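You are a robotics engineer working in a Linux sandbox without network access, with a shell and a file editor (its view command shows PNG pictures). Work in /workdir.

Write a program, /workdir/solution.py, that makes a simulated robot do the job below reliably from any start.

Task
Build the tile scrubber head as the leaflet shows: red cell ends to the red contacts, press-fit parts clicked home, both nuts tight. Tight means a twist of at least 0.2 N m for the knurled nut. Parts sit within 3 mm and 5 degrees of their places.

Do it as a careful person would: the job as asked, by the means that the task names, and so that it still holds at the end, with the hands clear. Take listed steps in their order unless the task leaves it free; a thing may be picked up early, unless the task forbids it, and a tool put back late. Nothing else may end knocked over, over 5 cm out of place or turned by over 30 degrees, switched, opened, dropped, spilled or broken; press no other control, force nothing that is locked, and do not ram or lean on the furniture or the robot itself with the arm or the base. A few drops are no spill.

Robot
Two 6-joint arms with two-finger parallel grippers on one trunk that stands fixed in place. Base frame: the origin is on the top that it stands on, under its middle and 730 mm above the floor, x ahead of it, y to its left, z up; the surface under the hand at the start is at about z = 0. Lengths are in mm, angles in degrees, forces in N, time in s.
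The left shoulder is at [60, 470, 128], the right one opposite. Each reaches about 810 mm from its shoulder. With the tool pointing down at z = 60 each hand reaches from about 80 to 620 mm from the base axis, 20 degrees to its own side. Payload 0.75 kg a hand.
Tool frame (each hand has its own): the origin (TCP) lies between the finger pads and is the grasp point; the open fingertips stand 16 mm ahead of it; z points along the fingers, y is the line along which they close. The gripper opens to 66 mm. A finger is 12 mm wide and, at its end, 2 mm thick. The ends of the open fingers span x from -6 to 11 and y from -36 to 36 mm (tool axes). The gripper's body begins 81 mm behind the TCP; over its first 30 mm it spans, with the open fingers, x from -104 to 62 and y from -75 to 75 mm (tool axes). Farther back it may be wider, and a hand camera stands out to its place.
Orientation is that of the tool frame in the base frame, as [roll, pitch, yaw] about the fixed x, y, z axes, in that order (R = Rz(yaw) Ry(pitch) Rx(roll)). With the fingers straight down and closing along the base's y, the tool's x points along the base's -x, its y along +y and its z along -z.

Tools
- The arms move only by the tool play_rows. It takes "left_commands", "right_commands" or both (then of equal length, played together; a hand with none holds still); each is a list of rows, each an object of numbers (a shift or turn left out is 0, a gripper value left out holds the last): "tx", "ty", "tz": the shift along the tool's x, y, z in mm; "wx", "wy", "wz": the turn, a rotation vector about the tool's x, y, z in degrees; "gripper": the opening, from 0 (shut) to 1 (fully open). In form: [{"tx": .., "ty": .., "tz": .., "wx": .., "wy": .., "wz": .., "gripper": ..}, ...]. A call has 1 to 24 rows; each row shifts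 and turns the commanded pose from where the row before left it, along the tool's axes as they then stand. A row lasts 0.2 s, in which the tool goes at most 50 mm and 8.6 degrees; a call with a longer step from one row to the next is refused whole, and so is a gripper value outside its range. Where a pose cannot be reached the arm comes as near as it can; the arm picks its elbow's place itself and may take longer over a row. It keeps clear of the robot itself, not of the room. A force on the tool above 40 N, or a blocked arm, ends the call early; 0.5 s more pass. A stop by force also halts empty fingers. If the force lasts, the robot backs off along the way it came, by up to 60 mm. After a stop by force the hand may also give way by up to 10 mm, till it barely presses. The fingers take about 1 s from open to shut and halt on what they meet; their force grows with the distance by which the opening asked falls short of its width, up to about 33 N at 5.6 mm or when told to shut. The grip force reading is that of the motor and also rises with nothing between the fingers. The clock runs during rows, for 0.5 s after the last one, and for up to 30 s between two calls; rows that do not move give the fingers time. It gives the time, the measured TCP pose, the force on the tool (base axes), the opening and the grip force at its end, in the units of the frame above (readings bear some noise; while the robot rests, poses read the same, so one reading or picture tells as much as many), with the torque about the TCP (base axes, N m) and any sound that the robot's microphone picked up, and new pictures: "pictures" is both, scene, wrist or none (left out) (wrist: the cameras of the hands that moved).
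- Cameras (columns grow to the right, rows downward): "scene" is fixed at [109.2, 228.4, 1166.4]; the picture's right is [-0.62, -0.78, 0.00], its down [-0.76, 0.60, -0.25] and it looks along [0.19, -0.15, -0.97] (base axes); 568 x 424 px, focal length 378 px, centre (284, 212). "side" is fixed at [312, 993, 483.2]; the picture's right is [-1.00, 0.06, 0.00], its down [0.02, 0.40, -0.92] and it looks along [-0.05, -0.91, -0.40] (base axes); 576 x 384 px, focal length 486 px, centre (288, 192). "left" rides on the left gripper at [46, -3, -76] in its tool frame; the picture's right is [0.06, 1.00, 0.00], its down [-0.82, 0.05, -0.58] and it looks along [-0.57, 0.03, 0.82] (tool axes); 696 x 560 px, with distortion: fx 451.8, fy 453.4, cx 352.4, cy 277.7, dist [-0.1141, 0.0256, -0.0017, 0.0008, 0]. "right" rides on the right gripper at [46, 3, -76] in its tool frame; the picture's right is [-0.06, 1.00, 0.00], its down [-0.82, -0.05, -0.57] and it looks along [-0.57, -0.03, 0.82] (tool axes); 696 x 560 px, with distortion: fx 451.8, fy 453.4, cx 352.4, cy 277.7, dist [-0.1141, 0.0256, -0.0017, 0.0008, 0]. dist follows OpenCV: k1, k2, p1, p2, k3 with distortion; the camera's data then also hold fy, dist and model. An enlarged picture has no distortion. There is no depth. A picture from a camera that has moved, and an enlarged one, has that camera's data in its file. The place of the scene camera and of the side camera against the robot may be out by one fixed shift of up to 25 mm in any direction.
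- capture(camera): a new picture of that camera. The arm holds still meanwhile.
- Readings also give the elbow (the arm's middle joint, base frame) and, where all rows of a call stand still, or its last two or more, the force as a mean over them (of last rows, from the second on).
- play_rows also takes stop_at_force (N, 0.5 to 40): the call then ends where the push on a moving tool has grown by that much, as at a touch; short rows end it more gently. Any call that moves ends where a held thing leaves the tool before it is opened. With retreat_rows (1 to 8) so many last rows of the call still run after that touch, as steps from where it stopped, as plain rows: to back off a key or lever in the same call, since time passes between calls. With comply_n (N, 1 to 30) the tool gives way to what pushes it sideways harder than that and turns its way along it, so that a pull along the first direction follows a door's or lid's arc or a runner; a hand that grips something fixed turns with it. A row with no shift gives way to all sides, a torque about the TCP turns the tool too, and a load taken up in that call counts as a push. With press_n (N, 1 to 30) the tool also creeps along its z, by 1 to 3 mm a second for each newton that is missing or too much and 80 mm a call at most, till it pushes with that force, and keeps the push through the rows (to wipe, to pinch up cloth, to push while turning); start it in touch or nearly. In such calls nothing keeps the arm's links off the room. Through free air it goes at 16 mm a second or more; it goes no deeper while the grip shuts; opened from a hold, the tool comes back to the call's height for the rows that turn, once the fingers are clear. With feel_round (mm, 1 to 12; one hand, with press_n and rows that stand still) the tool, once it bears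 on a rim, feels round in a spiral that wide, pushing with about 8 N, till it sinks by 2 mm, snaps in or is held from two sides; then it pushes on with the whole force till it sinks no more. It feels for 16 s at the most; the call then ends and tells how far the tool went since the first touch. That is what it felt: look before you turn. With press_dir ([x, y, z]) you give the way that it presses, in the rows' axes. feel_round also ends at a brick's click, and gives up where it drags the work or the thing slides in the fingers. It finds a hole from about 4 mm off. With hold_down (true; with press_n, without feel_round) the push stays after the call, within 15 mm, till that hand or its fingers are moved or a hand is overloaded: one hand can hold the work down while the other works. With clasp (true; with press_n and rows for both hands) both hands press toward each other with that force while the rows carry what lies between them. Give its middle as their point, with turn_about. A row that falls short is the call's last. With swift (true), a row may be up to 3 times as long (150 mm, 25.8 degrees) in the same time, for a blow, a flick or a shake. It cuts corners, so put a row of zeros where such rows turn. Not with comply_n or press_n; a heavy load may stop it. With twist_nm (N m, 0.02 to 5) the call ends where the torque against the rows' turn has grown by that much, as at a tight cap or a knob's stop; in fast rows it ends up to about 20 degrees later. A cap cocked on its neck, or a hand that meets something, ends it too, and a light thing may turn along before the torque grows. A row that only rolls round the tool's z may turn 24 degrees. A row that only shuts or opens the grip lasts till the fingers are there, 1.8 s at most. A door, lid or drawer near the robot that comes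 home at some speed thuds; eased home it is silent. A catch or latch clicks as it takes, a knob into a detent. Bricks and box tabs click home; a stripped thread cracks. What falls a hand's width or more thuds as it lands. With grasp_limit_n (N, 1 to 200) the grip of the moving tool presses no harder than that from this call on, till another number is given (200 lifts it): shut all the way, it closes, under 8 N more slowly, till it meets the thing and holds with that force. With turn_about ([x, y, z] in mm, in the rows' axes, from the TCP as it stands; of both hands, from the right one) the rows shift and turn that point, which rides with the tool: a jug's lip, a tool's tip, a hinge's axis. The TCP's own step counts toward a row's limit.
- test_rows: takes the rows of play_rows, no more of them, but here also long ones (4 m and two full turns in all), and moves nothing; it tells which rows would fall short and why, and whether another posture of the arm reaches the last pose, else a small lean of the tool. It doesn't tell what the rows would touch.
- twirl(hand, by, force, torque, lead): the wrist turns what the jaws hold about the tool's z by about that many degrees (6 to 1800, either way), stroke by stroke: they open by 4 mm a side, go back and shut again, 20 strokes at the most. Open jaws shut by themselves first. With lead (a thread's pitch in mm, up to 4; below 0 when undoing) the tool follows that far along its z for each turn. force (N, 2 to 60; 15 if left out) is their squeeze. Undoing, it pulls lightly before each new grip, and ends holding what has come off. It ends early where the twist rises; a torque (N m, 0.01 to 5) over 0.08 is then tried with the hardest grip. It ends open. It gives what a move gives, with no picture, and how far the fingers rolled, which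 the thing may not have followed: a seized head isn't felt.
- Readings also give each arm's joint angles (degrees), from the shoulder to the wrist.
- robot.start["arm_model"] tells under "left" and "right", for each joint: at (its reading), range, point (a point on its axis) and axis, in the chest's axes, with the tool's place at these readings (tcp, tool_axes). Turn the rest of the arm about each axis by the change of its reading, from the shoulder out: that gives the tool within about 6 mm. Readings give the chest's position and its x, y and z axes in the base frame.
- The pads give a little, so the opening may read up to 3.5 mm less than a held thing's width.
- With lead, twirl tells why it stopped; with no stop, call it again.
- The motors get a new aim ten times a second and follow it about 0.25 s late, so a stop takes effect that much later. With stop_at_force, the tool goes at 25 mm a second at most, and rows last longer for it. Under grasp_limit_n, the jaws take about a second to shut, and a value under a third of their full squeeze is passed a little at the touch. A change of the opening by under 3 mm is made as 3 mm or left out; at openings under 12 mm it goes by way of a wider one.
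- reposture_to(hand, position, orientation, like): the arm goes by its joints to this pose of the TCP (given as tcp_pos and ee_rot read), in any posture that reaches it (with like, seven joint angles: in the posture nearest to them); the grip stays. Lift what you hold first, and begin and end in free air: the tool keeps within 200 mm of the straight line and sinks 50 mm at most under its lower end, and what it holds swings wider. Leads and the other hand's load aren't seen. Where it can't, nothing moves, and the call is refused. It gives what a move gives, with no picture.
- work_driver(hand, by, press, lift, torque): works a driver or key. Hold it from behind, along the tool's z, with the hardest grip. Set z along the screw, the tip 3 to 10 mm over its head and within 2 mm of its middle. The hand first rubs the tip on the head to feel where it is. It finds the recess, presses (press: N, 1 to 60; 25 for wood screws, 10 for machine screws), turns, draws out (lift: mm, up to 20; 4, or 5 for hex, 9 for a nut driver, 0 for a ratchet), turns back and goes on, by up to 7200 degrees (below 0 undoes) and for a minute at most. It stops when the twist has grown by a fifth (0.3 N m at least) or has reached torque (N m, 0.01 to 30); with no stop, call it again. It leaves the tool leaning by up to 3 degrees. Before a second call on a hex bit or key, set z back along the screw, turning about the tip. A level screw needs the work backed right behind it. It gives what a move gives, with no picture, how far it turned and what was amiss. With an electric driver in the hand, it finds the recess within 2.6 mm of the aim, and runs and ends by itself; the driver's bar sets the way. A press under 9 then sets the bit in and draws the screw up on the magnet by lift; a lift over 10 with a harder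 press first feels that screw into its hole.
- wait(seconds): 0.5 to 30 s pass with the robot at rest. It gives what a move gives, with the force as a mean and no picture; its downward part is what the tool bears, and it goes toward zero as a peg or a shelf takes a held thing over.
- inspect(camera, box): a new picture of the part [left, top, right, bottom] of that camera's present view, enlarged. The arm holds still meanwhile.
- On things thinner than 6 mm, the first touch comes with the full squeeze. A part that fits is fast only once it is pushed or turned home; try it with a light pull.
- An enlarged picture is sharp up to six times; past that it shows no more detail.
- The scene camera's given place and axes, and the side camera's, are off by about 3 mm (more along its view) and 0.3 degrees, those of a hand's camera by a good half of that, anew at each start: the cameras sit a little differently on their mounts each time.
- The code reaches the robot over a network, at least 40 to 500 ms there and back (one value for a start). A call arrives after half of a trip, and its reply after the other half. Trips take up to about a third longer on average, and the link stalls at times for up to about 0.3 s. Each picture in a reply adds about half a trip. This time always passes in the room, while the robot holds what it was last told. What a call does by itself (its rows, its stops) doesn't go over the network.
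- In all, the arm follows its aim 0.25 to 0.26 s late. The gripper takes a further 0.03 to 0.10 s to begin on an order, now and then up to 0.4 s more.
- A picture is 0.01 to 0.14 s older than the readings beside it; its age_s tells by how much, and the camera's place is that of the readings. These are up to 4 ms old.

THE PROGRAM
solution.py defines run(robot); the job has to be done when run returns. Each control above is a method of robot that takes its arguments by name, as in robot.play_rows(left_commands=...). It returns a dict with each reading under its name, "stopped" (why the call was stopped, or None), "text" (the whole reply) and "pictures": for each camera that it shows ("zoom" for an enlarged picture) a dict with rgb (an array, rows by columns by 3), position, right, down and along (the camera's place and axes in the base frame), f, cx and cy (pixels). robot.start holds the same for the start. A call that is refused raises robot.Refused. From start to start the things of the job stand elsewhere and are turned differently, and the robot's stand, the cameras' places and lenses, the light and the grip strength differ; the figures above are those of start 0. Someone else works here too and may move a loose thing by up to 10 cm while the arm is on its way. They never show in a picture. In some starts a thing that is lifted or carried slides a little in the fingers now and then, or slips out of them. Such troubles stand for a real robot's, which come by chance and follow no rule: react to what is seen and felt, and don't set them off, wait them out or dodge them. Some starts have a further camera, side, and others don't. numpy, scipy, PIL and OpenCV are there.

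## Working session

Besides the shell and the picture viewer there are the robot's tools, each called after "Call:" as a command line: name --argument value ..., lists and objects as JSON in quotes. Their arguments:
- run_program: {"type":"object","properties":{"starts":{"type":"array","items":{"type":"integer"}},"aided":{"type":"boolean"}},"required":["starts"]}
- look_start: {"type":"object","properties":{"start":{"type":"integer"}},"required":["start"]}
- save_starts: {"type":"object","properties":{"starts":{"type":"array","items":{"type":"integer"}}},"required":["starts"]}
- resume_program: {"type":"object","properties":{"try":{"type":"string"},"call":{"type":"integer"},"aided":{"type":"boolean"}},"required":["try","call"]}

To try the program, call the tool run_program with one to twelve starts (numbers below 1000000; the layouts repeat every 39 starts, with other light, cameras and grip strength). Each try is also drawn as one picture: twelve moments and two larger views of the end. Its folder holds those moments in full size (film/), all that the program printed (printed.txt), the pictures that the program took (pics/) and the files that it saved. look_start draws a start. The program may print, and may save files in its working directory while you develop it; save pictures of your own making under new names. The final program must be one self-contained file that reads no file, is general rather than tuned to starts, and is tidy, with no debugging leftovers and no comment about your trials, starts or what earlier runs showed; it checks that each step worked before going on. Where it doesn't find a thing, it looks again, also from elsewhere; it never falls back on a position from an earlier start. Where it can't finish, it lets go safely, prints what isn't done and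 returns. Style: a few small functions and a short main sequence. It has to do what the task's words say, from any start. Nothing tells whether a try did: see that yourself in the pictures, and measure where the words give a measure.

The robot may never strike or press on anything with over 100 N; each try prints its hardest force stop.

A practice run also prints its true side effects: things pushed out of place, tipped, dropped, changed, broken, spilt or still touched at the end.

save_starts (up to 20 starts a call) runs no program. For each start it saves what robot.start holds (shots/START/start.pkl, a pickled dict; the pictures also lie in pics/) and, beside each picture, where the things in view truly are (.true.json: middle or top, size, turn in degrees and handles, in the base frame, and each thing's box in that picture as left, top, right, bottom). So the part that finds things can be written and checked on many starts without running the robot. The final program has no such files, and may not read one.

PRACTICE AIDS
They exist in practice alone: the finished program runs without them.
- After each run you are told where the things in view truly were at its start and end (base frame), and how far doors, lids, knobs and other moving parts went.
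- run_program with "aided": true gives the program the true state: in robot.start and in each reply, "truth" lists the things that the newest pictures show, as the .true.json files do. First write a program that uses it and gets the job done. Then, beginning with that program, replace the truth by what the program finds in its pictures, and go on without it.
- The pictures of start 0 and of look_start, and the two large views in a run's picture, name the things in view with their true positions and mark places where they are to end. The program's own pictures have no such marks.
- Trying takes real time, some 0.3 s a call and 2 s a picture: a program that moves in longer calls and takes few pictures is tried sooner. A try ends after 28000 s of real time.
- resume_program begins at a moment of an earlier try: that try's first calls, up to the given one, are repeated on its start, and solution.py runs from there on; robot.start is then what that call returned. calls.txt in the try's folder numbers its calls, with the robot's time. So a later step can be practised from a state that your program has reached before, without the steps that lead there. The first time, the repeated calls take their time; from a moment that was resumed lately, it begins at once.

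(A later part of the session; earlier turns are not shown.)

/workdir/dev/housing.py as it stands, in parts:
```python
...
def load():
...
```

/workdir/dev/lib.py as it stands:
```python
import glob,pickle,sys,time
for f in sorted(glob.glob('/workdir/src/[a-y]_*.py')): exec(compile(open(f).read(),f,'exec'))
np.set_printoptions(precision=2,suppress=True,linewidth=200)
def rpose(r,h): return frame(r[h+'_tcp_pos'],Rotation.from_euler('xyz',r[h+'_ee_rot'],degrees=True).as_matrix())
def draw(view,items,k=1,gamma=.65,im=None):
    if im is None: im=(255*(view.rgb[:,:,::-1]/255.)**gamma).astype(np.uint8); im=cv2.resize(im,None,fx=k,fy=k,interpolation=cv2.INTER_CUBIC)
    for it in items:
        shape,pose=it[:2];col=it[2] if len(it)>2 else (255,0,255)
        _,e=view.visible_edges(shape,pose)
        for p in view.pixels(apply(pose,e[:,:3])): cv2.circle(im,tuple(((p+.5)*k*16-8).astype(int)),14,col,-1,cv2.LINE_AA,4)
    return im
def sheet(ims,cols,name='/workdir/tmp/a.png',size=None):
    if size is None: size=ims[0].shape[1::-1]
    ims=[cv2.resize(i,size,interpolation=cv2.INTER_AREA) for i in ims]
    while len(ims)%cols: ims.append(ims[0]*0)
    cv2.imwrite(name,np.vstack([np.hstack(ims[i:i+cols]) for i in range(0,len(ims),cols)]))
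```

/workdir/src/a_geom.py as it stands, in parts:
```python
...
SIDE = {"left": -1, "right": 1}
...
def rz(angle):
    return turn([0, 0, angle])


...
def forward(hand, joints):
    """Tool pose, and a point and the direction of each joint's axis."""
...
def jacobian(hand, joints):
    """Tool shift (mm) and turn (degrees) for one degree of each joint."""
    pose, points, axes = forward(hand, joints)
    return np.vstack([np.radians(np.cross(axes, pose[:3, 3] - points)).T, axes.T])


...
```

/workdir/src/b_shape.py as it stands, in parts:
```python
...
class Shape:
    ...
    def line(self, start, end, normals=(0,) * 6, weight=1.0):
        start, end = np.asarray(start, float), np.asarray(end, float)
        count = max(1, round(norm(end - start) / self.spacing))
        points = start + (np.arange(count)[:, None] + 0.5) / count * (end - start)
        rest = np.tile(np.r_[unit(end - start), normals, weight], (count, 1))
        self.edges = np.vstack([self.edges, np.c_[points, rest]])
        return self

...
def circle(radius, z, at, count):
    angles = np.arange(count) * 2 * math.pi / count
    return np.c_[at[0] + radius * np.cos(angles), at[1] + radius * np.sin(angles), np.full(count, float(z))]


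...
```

```bash
cd /workdir; cat > tmp/a.py <<'EOF'
exec(open('/workdir/dev/lib.py').read())
im=np.full((700,1600,3),255,np.uint8)
for si,s in enumerate((0,9)):
  L=pickle.load(open(f'runs/009_start{s}/log.pkl','rb'))
  for k,(tag,h,j) in enumerate((('stair2','left',2),('stair2','right',4),('stair0','left',0),('stair0','right',3))):
    E=[e for e in L if e['tag']==tag];a0=E[0]['aim'][h][j];sc=300 if j==0 else 100;ox,oy=150+400*k,220+350*si
    cv2.line(im,(ox-120,oy+120),(ox+200,oy-200),(0,0,0))
    for jj,col in ((j,(255,0,0)),({2:4,4:2,0:3,3:5}[j],(0,0,255)),({2:1,4:1,0:5,3:0}[j],(0,160,0))):
        P=np.array([[ox+sc*(e['aim'][h][j]-a0),oy-sc*(e['q'][h][jj]-E[0]['aim'][h][jj])] for e in E]).astype(np.int32)
        cv2.polylines(im,[P],False,col)
        for p in P: cv2.circle(im,tuple(map(int,p)),2,col,-1)
  for h in SIDE:
    for tag in ('canon3','canon8','dither','dither1'):
        E=[e for e in L if e['tag']==tag];lag=np.array([e['aim'][h]-e['q'][h] for e in E]);J=jacobian(h,E[0]['q'][h]);c=lag@J.T[:,:3]@rz(-SIDE[h]*-E[0]['q'][h][0])
        print(s,h[0],'%-7s'%tag,'lag',lag.mean(0),'sd',lag.std(0,ddof=1),'mm',c.mean(0),c.std(0,ddof=1))
    E=L[-6:]
    print('   j2',[(forward(h,b['q'][h])[0][:3,3]-forward(h,a['q'][h])[0][:3,3]).round(1).tolist() for a,b in zip(E,E[1:])])
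cv2.imwrite('tmp/a.png',im)
EOF
python3 tmp/a.py
```

```text
0 l canon3  lag [ 0.11  0.34  0.68 -0.16 -0.96  0.36] sd [0.05 0.11 0.2  0.1  0.17 0.16] mm [ 0.91 -0.72 -6.64] [0.61 0.35 0.51]
0 l canon8  lag [ 0.1   0.29  0.7  -0.2  -0.93  0.3 ] sd [0.04 0.13 0.25 0.08 0.2  0.14] mm [ 0.76 -0.46 -6.29] [0.42 0.43 1.3 ]
0 l dither  lag [-0.02 -1.11  0.37 -0.01 -0.85  0.16] sd [0.05 0.14 0.3  0.08 0.27 0.2 ] mm [ 0.32  0.24 10.65] [0.35 0.44 2.46]
0 l dither1 lag [-0.06 -1.21  0.61 -0.04 -0.95  0.06] sd [0.09 0.29 0.31 0.07 0.21 0.08] mm [-0.14  0.79 10.24] [0.52 0.8  3.89]
   j2 [[0.5, 0.3, 0.0], [-0.8, -0.6, -0.7], [0.2, 0.2, -1.8], [0.3, -0.7, -1.8], [0.2, 0.2, -3.1]]
0 r canon3  lag [ 0.05  0.17  0.65 -0.15 -1.06 -0.02] sd [0.08 0.15 0.18 0.14 0.21 0.2 ] mm [ 1.17  0.08 -4.33] [0.47 0.51 1.17]
0 r canon8  lag [ 0.3   0.05  0.85 -0.65 -1.08  0.41] sd [0.04 0.14 0.16 0.02 0.19 0.15] mm [ 0.47  1.32 -4.55] [0.64 0.42 0.72]
0 r dither  lag [ 0.07 -1.18  0.67 -0.34 -1.25  0.26] sd [0.06 0.21 0.17 0.17 0.16 0.18] mm [ 0.55 -0.19 10.05] [0.52 0.57 1.95]
0 r dither1 lag [ 0.02 -1.4   0.75 -0.14 -1.3  -0.02] sd [0.05 0.19 0.15 0.06 0.19 0.14] mm [ 0.32 -0.23 12.01] [0.88 0.57 1.74]
   j2 [[0.0, 0.4, 0.3], [0.2, 0.0, -0.2], [-0.4, -1.0, -3.1], [0.5, 0.0, -0.2], [0.1, 0.8, -2.8]]
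9 l canon3  lag [ 0.13  0.64  0.37 -0.06 -1.01  0.16] sd [0.04 0.14 0.2  0.23 0.16 0.18] mm [ 2.36 -1.22 -7.5 ] [0.44 0.43 0.28]
9 l canon8  lag [ 0.21  0.42  0.57 -0.16 -1.2   0.23] sd [0.05 0.12 0.19 0.09 0.13 0.12] mm [ 2.09 -1.73 -6.13] [0.64 0.42 1.46]
9 l dither  lag [ 0.06 -0.81  0.12 -0.12 -0.96  0.2 ] sd [0.07 0.08 0.26 0.19 0.26 0.18] mm [ 1.69 -0.31  9.51] [0.45 0.42 1.07]
9 l dither1 lag [ 0.1  -0.84  0.1  -0.11 -0.96  0.19] sd [0.03 0.29 0.4  0.13 0.23 0.14] mm [ 1.85 -0.76  9.86] [0.89 0.51 2.52]
   j2 [[0.4, 0.0, -0.3], [-0.2, 0.2, -1.7], [-0.1, 0.4, -2.1], [0.4, 0.2, -2.4], [0.3, -0.6, -1.9]]
9 r canon3  lag [ 0.25  0.1   0.6  -0.48 -0.87  0.29] sd [0.12 0.08 0.15 0.22 0.12 0.22] mm [ 0.69  1.33 -3.7 ] [0.36 0.75 0.42]
9 r canon8  lag [ 0.28  0.05  0.75 -0.61 -1.09  0.43] sd [0.07 0.19 0.31 0.13 0.3  0.17] mm [ 0.8   1.21 -3.81] [0.36 0.42 0.86]
9 r dither  lag [ 0.06 -1.14  0.37 -0.33 -0.96  0.17] sd [0.09 0.15 0.18 0.12 0.17 0.24] mm [ 0.79 -0.26 11.18] [0.5  0.66 2.09]
9 r dither1 lag [ 0.08 -1.46  0.54 -0.36 -1.09  0.14] sd [0.06 0.18 0.12 0.16 0.08 0.26] mm [ 0.36 -0.2  13.65] [0.31 0.56 1.98]
   j2 [[0.0, -0.1, 0.2], [-0.0, 0.1, -2.7], [0.4, 0.0, -0.2], [-0.2, -0.3, -5.2], [0.3, 0.0, 0.2]]
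```

View /workdir/tmp/a.png

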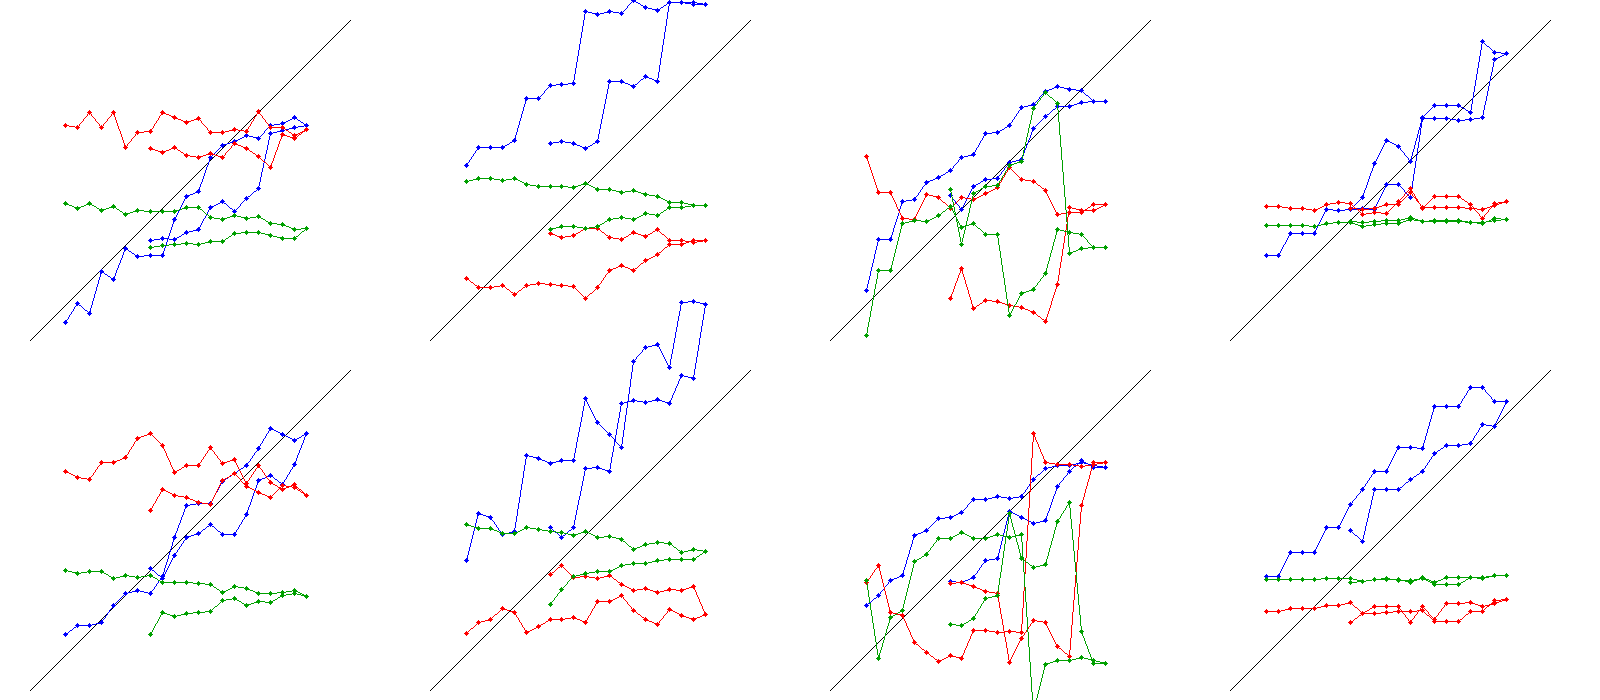

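```bash
cd /workdir; ls; wc -l src/* dev/*
```

```text
dev
pics
runs
shots
solution.py
src
start0
tmp
  116 src/a_geom.py
  105 src/b_shape.py
  147 src/c_view.py
   33 dev/base0.py
   57 dev/base1.py
   38 dev/colours.py
   55 dev/exp1.py
   56 dev/exp2.py
   37 dev/fitlib.py
   38 dev/housing.py
   16 dev/lib.py
   87 dev/parts.py
  785 total
```

```bash
cd /workdir; cat src/a_geom.py src/b_shape.py src/c_view.py
```

```text
"""Builds the tile scrubber head with two soft arms, guided by model fits in the camera pictures."""
import itertools
import math

import cv2
import numpy as np
from scipy.spatial import ConvexHull
from scipy.spatial.transform import Rotation

# ---------------------------------------------------------------- poses and arm kinematics

UP = np.array([0.0, 0.0, 1.0])
SIDE = {"left": -1, "right": 1}
UPPER_ARM, ELBOW_OFFSET, FOREARM, WRIST_TO_TCP = 300.0, 60.0, 300.0, 200.0


def turn(vector):
    """Rotation matrix of a rotation vector in degrees."""
    return cv2.Rodrigues(np.radians(np.asarray(vector, float)))[0]


def turn_of(rotation):
    """Rotation vector, in degrees, of a rotation matrix."""
    return Rotation.from_matrix(rotation[:3, :3]).as_rotvec(degrees=True)


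def rx(angle):
    return turn([angle, 0, 0])


def ry(angle):
    return turn([0, angle, 0])


def rz(angle):
    return turn([0, 0, angle])


def frame(position=(0, 0, 0), rotation=np.eye(3)):
    pose = np.eye(4)
    pose[:3, :3], pose[:3, 3] = rotation, position
    return pose


def inv(pose):
    return frame(-pose[:3, :3].T @ pose[:3, 3], pose[:3, :3].T)


def apply(pose, points):
    return np.asarray(points, float) @ pose[:3, :3].T + pose[:3, 3]


def shifted(pose, shift):
    return frame(pose[:3, 3] + shift, pose[:3, :3])


def nudged(pose, step):
    """The pose after a shift and a turn about its own origin, both along the outer axes."""
    return frame(pose[:3, 3] + step[:3], turn(step[3:]) @ pose[:3, :3])


def gap(pose, goal):
    """The step that `nudged` needs to bring pose to goal."""
    return np.r_[goal[:3, 3] - pose[:3, 3], turn_of(goal[:3, :3] @ pose[:3, :3].T)]


def norm(vector):
    return np.linalg.norm(vector, axis=-1)


def unit(vector):
    return vector / np.maximum(norm(vector), 1e-9)[..., None]


def tilt_of(pose):
    return math.degrees(math.acos(np.clip(pose[2, 2], -1, 1)))


def shoulder(hand):
    return np.array([60.0, -470.0 * SIDE[hand], 128.0])


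def forward(hand, joints):
    """Tool pose, and a point and the direction of each joint's axis."""
    side, rotation, point = SIDE[hand], np.eye(3), shoulder(hand)
    spin, bend = np.array([0.0, 0.0, side]), np.array([0.0, 1.0, 0.0])
    links = [(spin, (0, 0, 0)), (bend, (ELBOW_OFFSET, 0, UPPER_ARM)), (bend, (0, 0, FOREARM)),
             (spin, (0, 0, 0)), (bend, (0, 0, 0)), (spin, (0, 0, WRIST_TO_TCP))]
    points, axes = [], []
    for angle, (axis, link) in zip(joints, links):
        points.append(point)
        axes.append(rotation @ axis)
        rotation = rotation @ turn(axis * angle)
        point = point + rotation @ link
    return frame(point, rotation), np.array(points), np.array(axes)


def jacobian(hand, joints):
    """Tool shift (mm) and turn (degrees) for one degree of each joint."""
    pose, points, axes = forward(hand, joints)
    return np.vstack([np.radians(np.cross(axes, pose[:3, 3] - points)).T, axes.T])


def inverse(hand, pose):
    """Joint angles for a tool pose, with the elbow up and the wrist bent down; None out of reach."""
    side = SIDE[hand]
    x, y, z = pose[:3, 3] - WRIST_TO_TCP * pose[:3, 2] - shoulder(hand)
    upper, crank = math.hypot(UPPER_ARM, ELBOW_OFFSET), math.atan2(ELBOW_OFFSET, UPPER_ARM)
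    cosine = (x * x + y * y + z * z - upper ** 2 - FOREARM ** 2) / (2 * upper * FOREARM)
    if abs(cosine) > 1:
        return None
    bend, heading = math.acos(cosine), math.atan2(y, x)
    lean = math.atan2(math.hypot(x, y), z) - math.atan2(FOREARM * math.sin(bend), upper + FOREARM * cosine) - crank
    wrist = (rz(math.degrees(heading)) @ ry(math.degrees(lean + bend + crank))).T @ pose[:3, :3]
    return np.degrees([side * heading, lean, bend + crank, side * math.atan2(wrist[1, 2], wrist[0, 2]),
                       math.acos(np.clip(wrist[2, 2], -1, 1)), side * math.atan2(wrist[2, 1], -wrist[2, 0])])
# ---------------------------------------------------------------- shapes

class Shape:
    """Edges to look for in pictures, and the convex solids that hide them."""

    def __init__(self, spacing=1.5):
        self.spacing = spacing
        self.edges = np.zeros((0, 13))  # point, tangent, two face normals, weight
        self.cones, self.solids, self._planes = [], [], None

    def line(self, start, end, normals=(0,) * 6, weight=1.0):
        start, end = np.asarray(start, float), np.asarray(end, float)
        count = max(1, round(norm(end - start) / self.spacing))
        points = start + (np.arange(count)[:, None] + 0.5) / count * (end - start)
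        rest = np.tile(np.r_[unit(end - start), normals, weight], (count, 1))
        self.edges = np.vstack([self.edges, np.c_[points, rest]])
        return self

    def outline(self, corners, z, weight=1.0):
        for start, end in zip(corners, np.roll(corners, -1, axis=0)):
            self.line([*start, z], [*end, z], weight=weight)
        return self

    def ring(self, radius, z, at=(0, 0), weight=1.0):
        count = max(12, round(2 * math.pi * radius / self.spacing))
        points, tangents = circle(radius, z, at, count), np.cross(UP, circle(1, 0, (0, 0), count))
        self.edges = np.vstack([self.edges, np.c_[points, tangents, np.zeros((count, 6)), np.full(count, weight)]])
        return self

    def solid(self, corners):
        self.solids.append(np.asarray(corners, float))
        return self

    def turned(self, profile, at=(0, 0)):
        """A round body; profile lists (radius, z, weight of the ring there) from the bottom up."""
        for radius, z, weight in profile:
            if weight:
                self.ring(radius, z, at, weight)
        for (r0, z0, _), (r1, z1, _) in zip(profile, profile[1:]):
            if z1 > z0:
                self.solid(np.vstack([circle(r0, z0, at, 16), circle(r1, z1, at, 16)]))
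            if z1 > z0 + 1.8:
                self.cones.append((*at, r0, z0, r1, z1))
        return self

    def block(self, size, z0, z1, at=(0, 0), foot=1.0):
        corners = rectangle(size, at)
        self.outline(corners, z1)
        if foot:
            self.outline(corners, z0, foot)
        for corner in corners:
            self.line([*corner, z0], [*corner, z1])
        return self.solid([[*corner, z] for corner in corners for z in (z0, z1)])

    def gear(self, teeth, root, tip, z0, z1, land=0.14, base=0.32):
        """A toothed disc; land and base are a tooth's half widths at tip and root, in pitches."""
        angles = (np.arange(teeth)[:, None] + [-base, -land, land, base]).ravel() * 2 * math.pi / teeth
        corners = np.c_[np.cos(angles), np.sin(angles)] * np.tile([root, tip, tip, root], teeth)[:, None]
        for start, end in zip(corners, np.roll(corners, -1, axis=0)):
            outward = unit(np.cross([*(end - start), 0], UP))
            for z, cap in ((z0, -UP), (z1, UP)):
                self.line([*start, z], [*end, z], np.r_[outward, cap], 0.5)
        middle = 0.7 * root + 0.3 * tip
        return self.solid(np.vstack([circle(middle, z0, (0, 0), 16), circle(middle, z1, (0, 0), 16)]))

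    def hides(self, eye, points, margin=-0.3):
        """Which points lie behind the solids, grown by margin, as seen from eye."""
        if self._planes is None:
            faces = [np.unique(ConvexHull(s).equations.round(4), axis=0) for s in self.solids]
            self._planes = np.vstack(faces).astype(np.float32), np.cumsum([0] + [len(f) for f in faces[:-1]])
        planes, starts = self._planes
        at_eye = planes[:, :3] @ eye.astype(np.float32) + planes[:, 3] - margin
        slope = (points - eye).astype(np.float32) @ planes[:, :3].T
        slope[slope == 0] = 1e-6
        crossing = -at_eye / slope
        enter = np.maximum.reduceat(np.where(slope < 0, crossing, 0), starts, axis=1)
        leave = np.minimum.reduceat(np.where(slope > 0, crossing, 1), starts, axis=1)
        return (enter < np.minimum(leave, 1)).any(axis=1)

    def candidates(self, eye):
        """Points, tangents and weights of all edges and of the round bodies' outlines from eye."""
        found = [self.edges[:, [0, 1, 2, 3, 4, 5, 12]]]
        for x, y, r0, z0, r1, z1 in self.cones:
            off = eye[:2] - (x, y)
            radius_at_eye = r0 + (r1 - r0) * (eye[2] - z0) / (z1 - z0)
            spread = math.acos(np.clip(radius_at_eye / max(norm(off), 1e-6), -1, 1))
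            count = max(1, round((z1 - z0) / self.spacing))
            for angle in math.atan2(off[1], off[0]) + np.array([spread, -spread]):
                start, end = (np.array([x + r * math.cos(angle), y + r * math.sin(angle), z]) for r, z in ((r0, z0), (r1, z1)))
                points = start + (np.arange(count)[:, None] + 0.5) / count * (end - start)
                found.append(np.c_[points, np.tile(np.r_[unit(end - start), 0.3 < spread < 2.8], (count, 1))])
        found = np.vstack(found)
        sight = eye - self.edges[:, :3]
        facing = np.maximum((sight * self.edges[:, 6:9]).sum(1), (sight * self.edges[:, 9:12]).sum(1))
        found[:len(facing), 6] *= facing >= 0
        return found


def circle(radius, z, at, count):
    angles = np.arange(count) * 2 * math.pi / count
    return np.c_[at[0] + radius * np.cos(angles), at[1] + radius * np.sin(angles), np.full(count, float(z))]


def rectangle(size, at=(0, 0)):
    return np.array([[-1, -1], [1, -1], [1, 1], [-1, 1]]) * np.asarray(size) / 2 + at
# ---------------------------------------------------------------- pictures and model fits

TONES = np.array([[0.33, 0.33, 0.33], [1.3, -1.3, 0.0], [0.55, 0.55, -1.1]], np.float32)


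class View:
    """One picture with its camera's pose, and what stands in the way in it."""

    def __init__(self, picture, pose=None, screens=()):
        self.rgb, self.screens = picture["rgb"], list(screens)
        self.pose = camera_pose(picture) if pose is None else pose
        self.focal = np.array([picture["f"], picture.get("fy", picture["f"])])
        self.centre = np.array([picture["cx"], picture["cy"]]) - 0.5
        self.distortion = np.array(picture.get("dist", np.zeros(5)), float)
        self.size = np.array(self.rgb.shape[1::-1])
        self.tones = np.log(cv2.GaussianBlur(self.rgb.astype(np.float32), (0, 0), 0.9) + 14) @ TONES.T
        self.slopes = [cv2.Sobel(self.tones, cv2.CV_32F, x, 1 - x, scale=1 / 8) for x in (1, 0)]
        self.grain = float(np.median(norm(self.slopes[0][::4, ::4])))
        self._blurred = {}

    def blurred(self, stride):
        """The slopes, spread so far that a search with this stride misses no edge."""
        if stride not in self._blurred:
            sigma = 0.5 * stride
            self._blurred[stride] = [cv2.GaussianBlur(s, (0, 0), sigma) * math.sqrt(1 + sigma) for s in self.slopes]
        return self._blurred[stride]

    def pixels(self, points):
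        local = apply(inv(self.pose), points)
        flat = local[..., :2] / np.maximum(local[..., 2:], 5.0)
        x, y = flat[..., 0], flat[..., 1]
        k1, k2, p1, p2, _ = self.distortion
        square = np.minimum(x * x + y * y, 2.0)
        skew = np.stack([2 * p1 * x * y + p2 * (square + 2 * x * x), p1 * (square + 2 * y * y) + 2 * p2 * x * y], -1)
        return (flat * (1 + k1 * square + k2 * square ** 2)[..., None] + skew) * self.focal + self.centre

    def on_plane(self, pixels, z):
        """Where the rays through these pixels meet the level plane at height z."""
        flat = cv2.undistortPoints(((np.reshape(pixels, (-1, 1, 2)) - self.centre) / self.focal), np.eye(3), self.distortion)
        rays = np.c_[flat[:, 0], np.ones(len(flat))] @ self.pose[:3, :3].T
        return self.pose[:3, 3] + rays * ((z - self.pose[2, 3]) / np.minimum(rays[:, 2], -0.05))[:, None]

    def scale_at(self, point):
        """Pixels for one millimetre at this point."""
        return self.focal[0] / max((point - self.pose[:3, 3]) @ self.pose[:3, 2], 20.0)

    def shows(self, points, border=4):
        pixels = self.pixels(points)
        inside = ((pixels > border) & (pixels < self.size - 1 - border)).all(axis=1)
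        for shape, pose, margin in self.screens:
            back = inv(pose)
            inside[inside] = ~shape.hides(apply(back, self.pose[:3, 3]), apply(back, points[inside]), margin)
        return inside

    def visible_edges(self, shape, pose):
        """Indices, and point, tangent and weight, of the shape's edge samples that the camera sees."""
        eye = apply(inv(pose), self.pose[:3, 3])
        edges = shape.candidates(eye)
        endwise = np.abs((unit(eye - edges[:, :3]) * edges[:, 3:6]).sum(1)) > 0.94
        index = np.flatnonzero((edges[:, 6] > 0) & ~endwise)
        index = index[self.shows(apply(pose, edges[index, :3]))]
        index = index[~shape.hides(eye, edges[index, :3])]
        return index, edges[index]

    def trace(self, edges, pose):
        """World points, pixels and picture normals of edge samples."""
        points = apply(pose, edges[:, :3])
        pixels = self.pixels(points)
        along = unit(self.pixels(points + 0.2 * edges[:, 3:6] @ pose[:3, :3].T) - pixels)
        return points, pixels, along[:, ::-1] * [1, -1]

    def strength(self, pixels, normals, slopes=None):
        """From 0 to 1, how clear an edge with these normals lies at these pixels (samples x offsets)."""
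        grid = pixels.astype(np.float32)
        gx, gy = (cv2.remap(s, grid, None, cv2.INTER_LINEAR) for s in slopes or self.slopes)
        nx, ny = normals[:, 0, None, None].astype(np.float32), normals[:, 1, None, None].astype(np.float32)
        across, along = norm(gx * nx + gy * ny), norm(gx * ny - gy * nx)
        clear = np.maximum(across - 0.9 * along - 0.5 * self.grain, 0)
        return clear / (clear + 0.02 + self.grain)

    def match(self, pixels, normals, reach):
        """Offset along each normal to the best edge within reach, and that edge's strength."""
        offsets = np.arange(-math.ceil(reach) - 1, math.ceil(reach) + 1.1, 0.5 if reach < 6 else 1.0)
        profile = self.strength(pixels[:, None] + offsets[:, None] * normals[:, None], normals)
        before, middle, after = profile[:, :-2], profile[:, 1:-1], profile[:, 2:]
        peaks = middle * ((middle >= before) & (middle > after))
        best = np.argmax(peaks * np.exp(-0.5 * (offsets[1:-1] / (0.6 * reach)) ** 2), axis=1)
        before, middle, after, peak = (a[np.arange(len(best)), best] for a in (before, middle, after, peaks))
        vertex = np.clip(0.5 * (before - after) / np.minimum(before - 2 * middle + after, -1e-6), -0.5, 0.5)
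        return offsets[1:-1][best] + vertex * (offsets[1] - offsets[0]), peak

    def pull(self, points, normals, pivot):
        """How far each edge sample moves along its normal for each unit of a `nudged` step about pivot."""
        pixels = self.pixels(points)
        shift = np.stack([((self.pixels(points + 0.1 * axis) - pixels) * normals).sum(1) * 10 for axis in np.eye(3)], 1)
        return np.c_[shift, np.radians(np.cross(points - pivot, shift))]


def camera_pose(picture):
    axes = np.column_stack([picture["right"], picture["down"], picture["along"]])
    return frame(picture["position"], Rotation.from_matrix(axes).as_matrix())


class Fit:
    """A shape's pose in a picture, its score from 0 to 1, and the information matrix of the edges."""

    def __init__(self, pose, score=0.0, count=0, information=np.zeros((6, 6))):
        self.pose, self.score, self.count, self.information = pose, score, count, information


def refine(view, shape, pose, prior, stiffness, reaches=(8, 5, 3, 2, 2)):
    """Pulls a pose onto the picture's edges; stiffness is the information matrix of the prior pose."""
    for reach in reaches:
        _, edges = view.visible_edges(shape, pose)
        if len(edges) < 12:
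            return Fit(pose)
        points, pixels, normals = view.trace(edges, pose)
        offsets, strength = view.match(pixels, normals, reach)
        pull, step, off = view.pull(points, normals, pose[:3, 3]), np.zeros(6), gap(prior, pose)
        for width in (0.6 * reach, 0.4 * reach, 0.3 * reach):
            weight = edges[:, 6] * strength / (1 + ((offsets - pull @ step) / width) ** 2) ** 2
            information = (pull.T * weight) @ pull / max(1.0, 0.15 * reach ** 2)
            drive = (pull.T * weight) @ offsets / max(1.0, 0.15 * reach ** 2)
            step = np.linalg.solve(information + stiffness, drive - stiffness @ off)
        pose = nudged(pose, step)
    agreement = strength * np.exp(-0.5 * ((offsets - pull @ step) / 1.2) ** 2)
    return Fit(pose, float(np.average(agreement, weights=edges[:, 6])), len(edges), information)


def firmness(shift, angle):
    """Information matrix for these standard deviations, in mm and degrees."""
    return np.diag(1 / np.r_[np.broadcast_to(shift, 3), np.broadcast_to(angle, 3)].astype(float) ** 2)


def best_shifts(view, shape, pose, reach, stride, count=1):
    """Scores and pixel shifts of the best places for the shape's edges within reach pixels."""
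    _, edges = view.visible_edges(shape, pose)
    if len(edges) < 12:
        return []
    edges = edges[::max(1, len(edges) // 150)]
    _, pixels, normals = view.trace(edges, pose)
    steps = np.arange(-(reach // stride), reach // stride + 1) * stride
    shifts = np.stack(np.meshgrid(steps, steps), -1).reshape(-1, 2)
    scores = edges[:, 6] @ view.strength(pixels[:, None] + shifts, normals, view.blurred(stride)) / edges[:, 6].sum()
    table = scores.reshape(len(steps), -1).astype(np.float32)
    peaks = np.flatnonzero(table == cv2.dilate(table, np.ones((3, 3))))
    return [(scores[i], shifts[i]) for i in peaks[np.argsort(-scores[peaks])][:count]]
```

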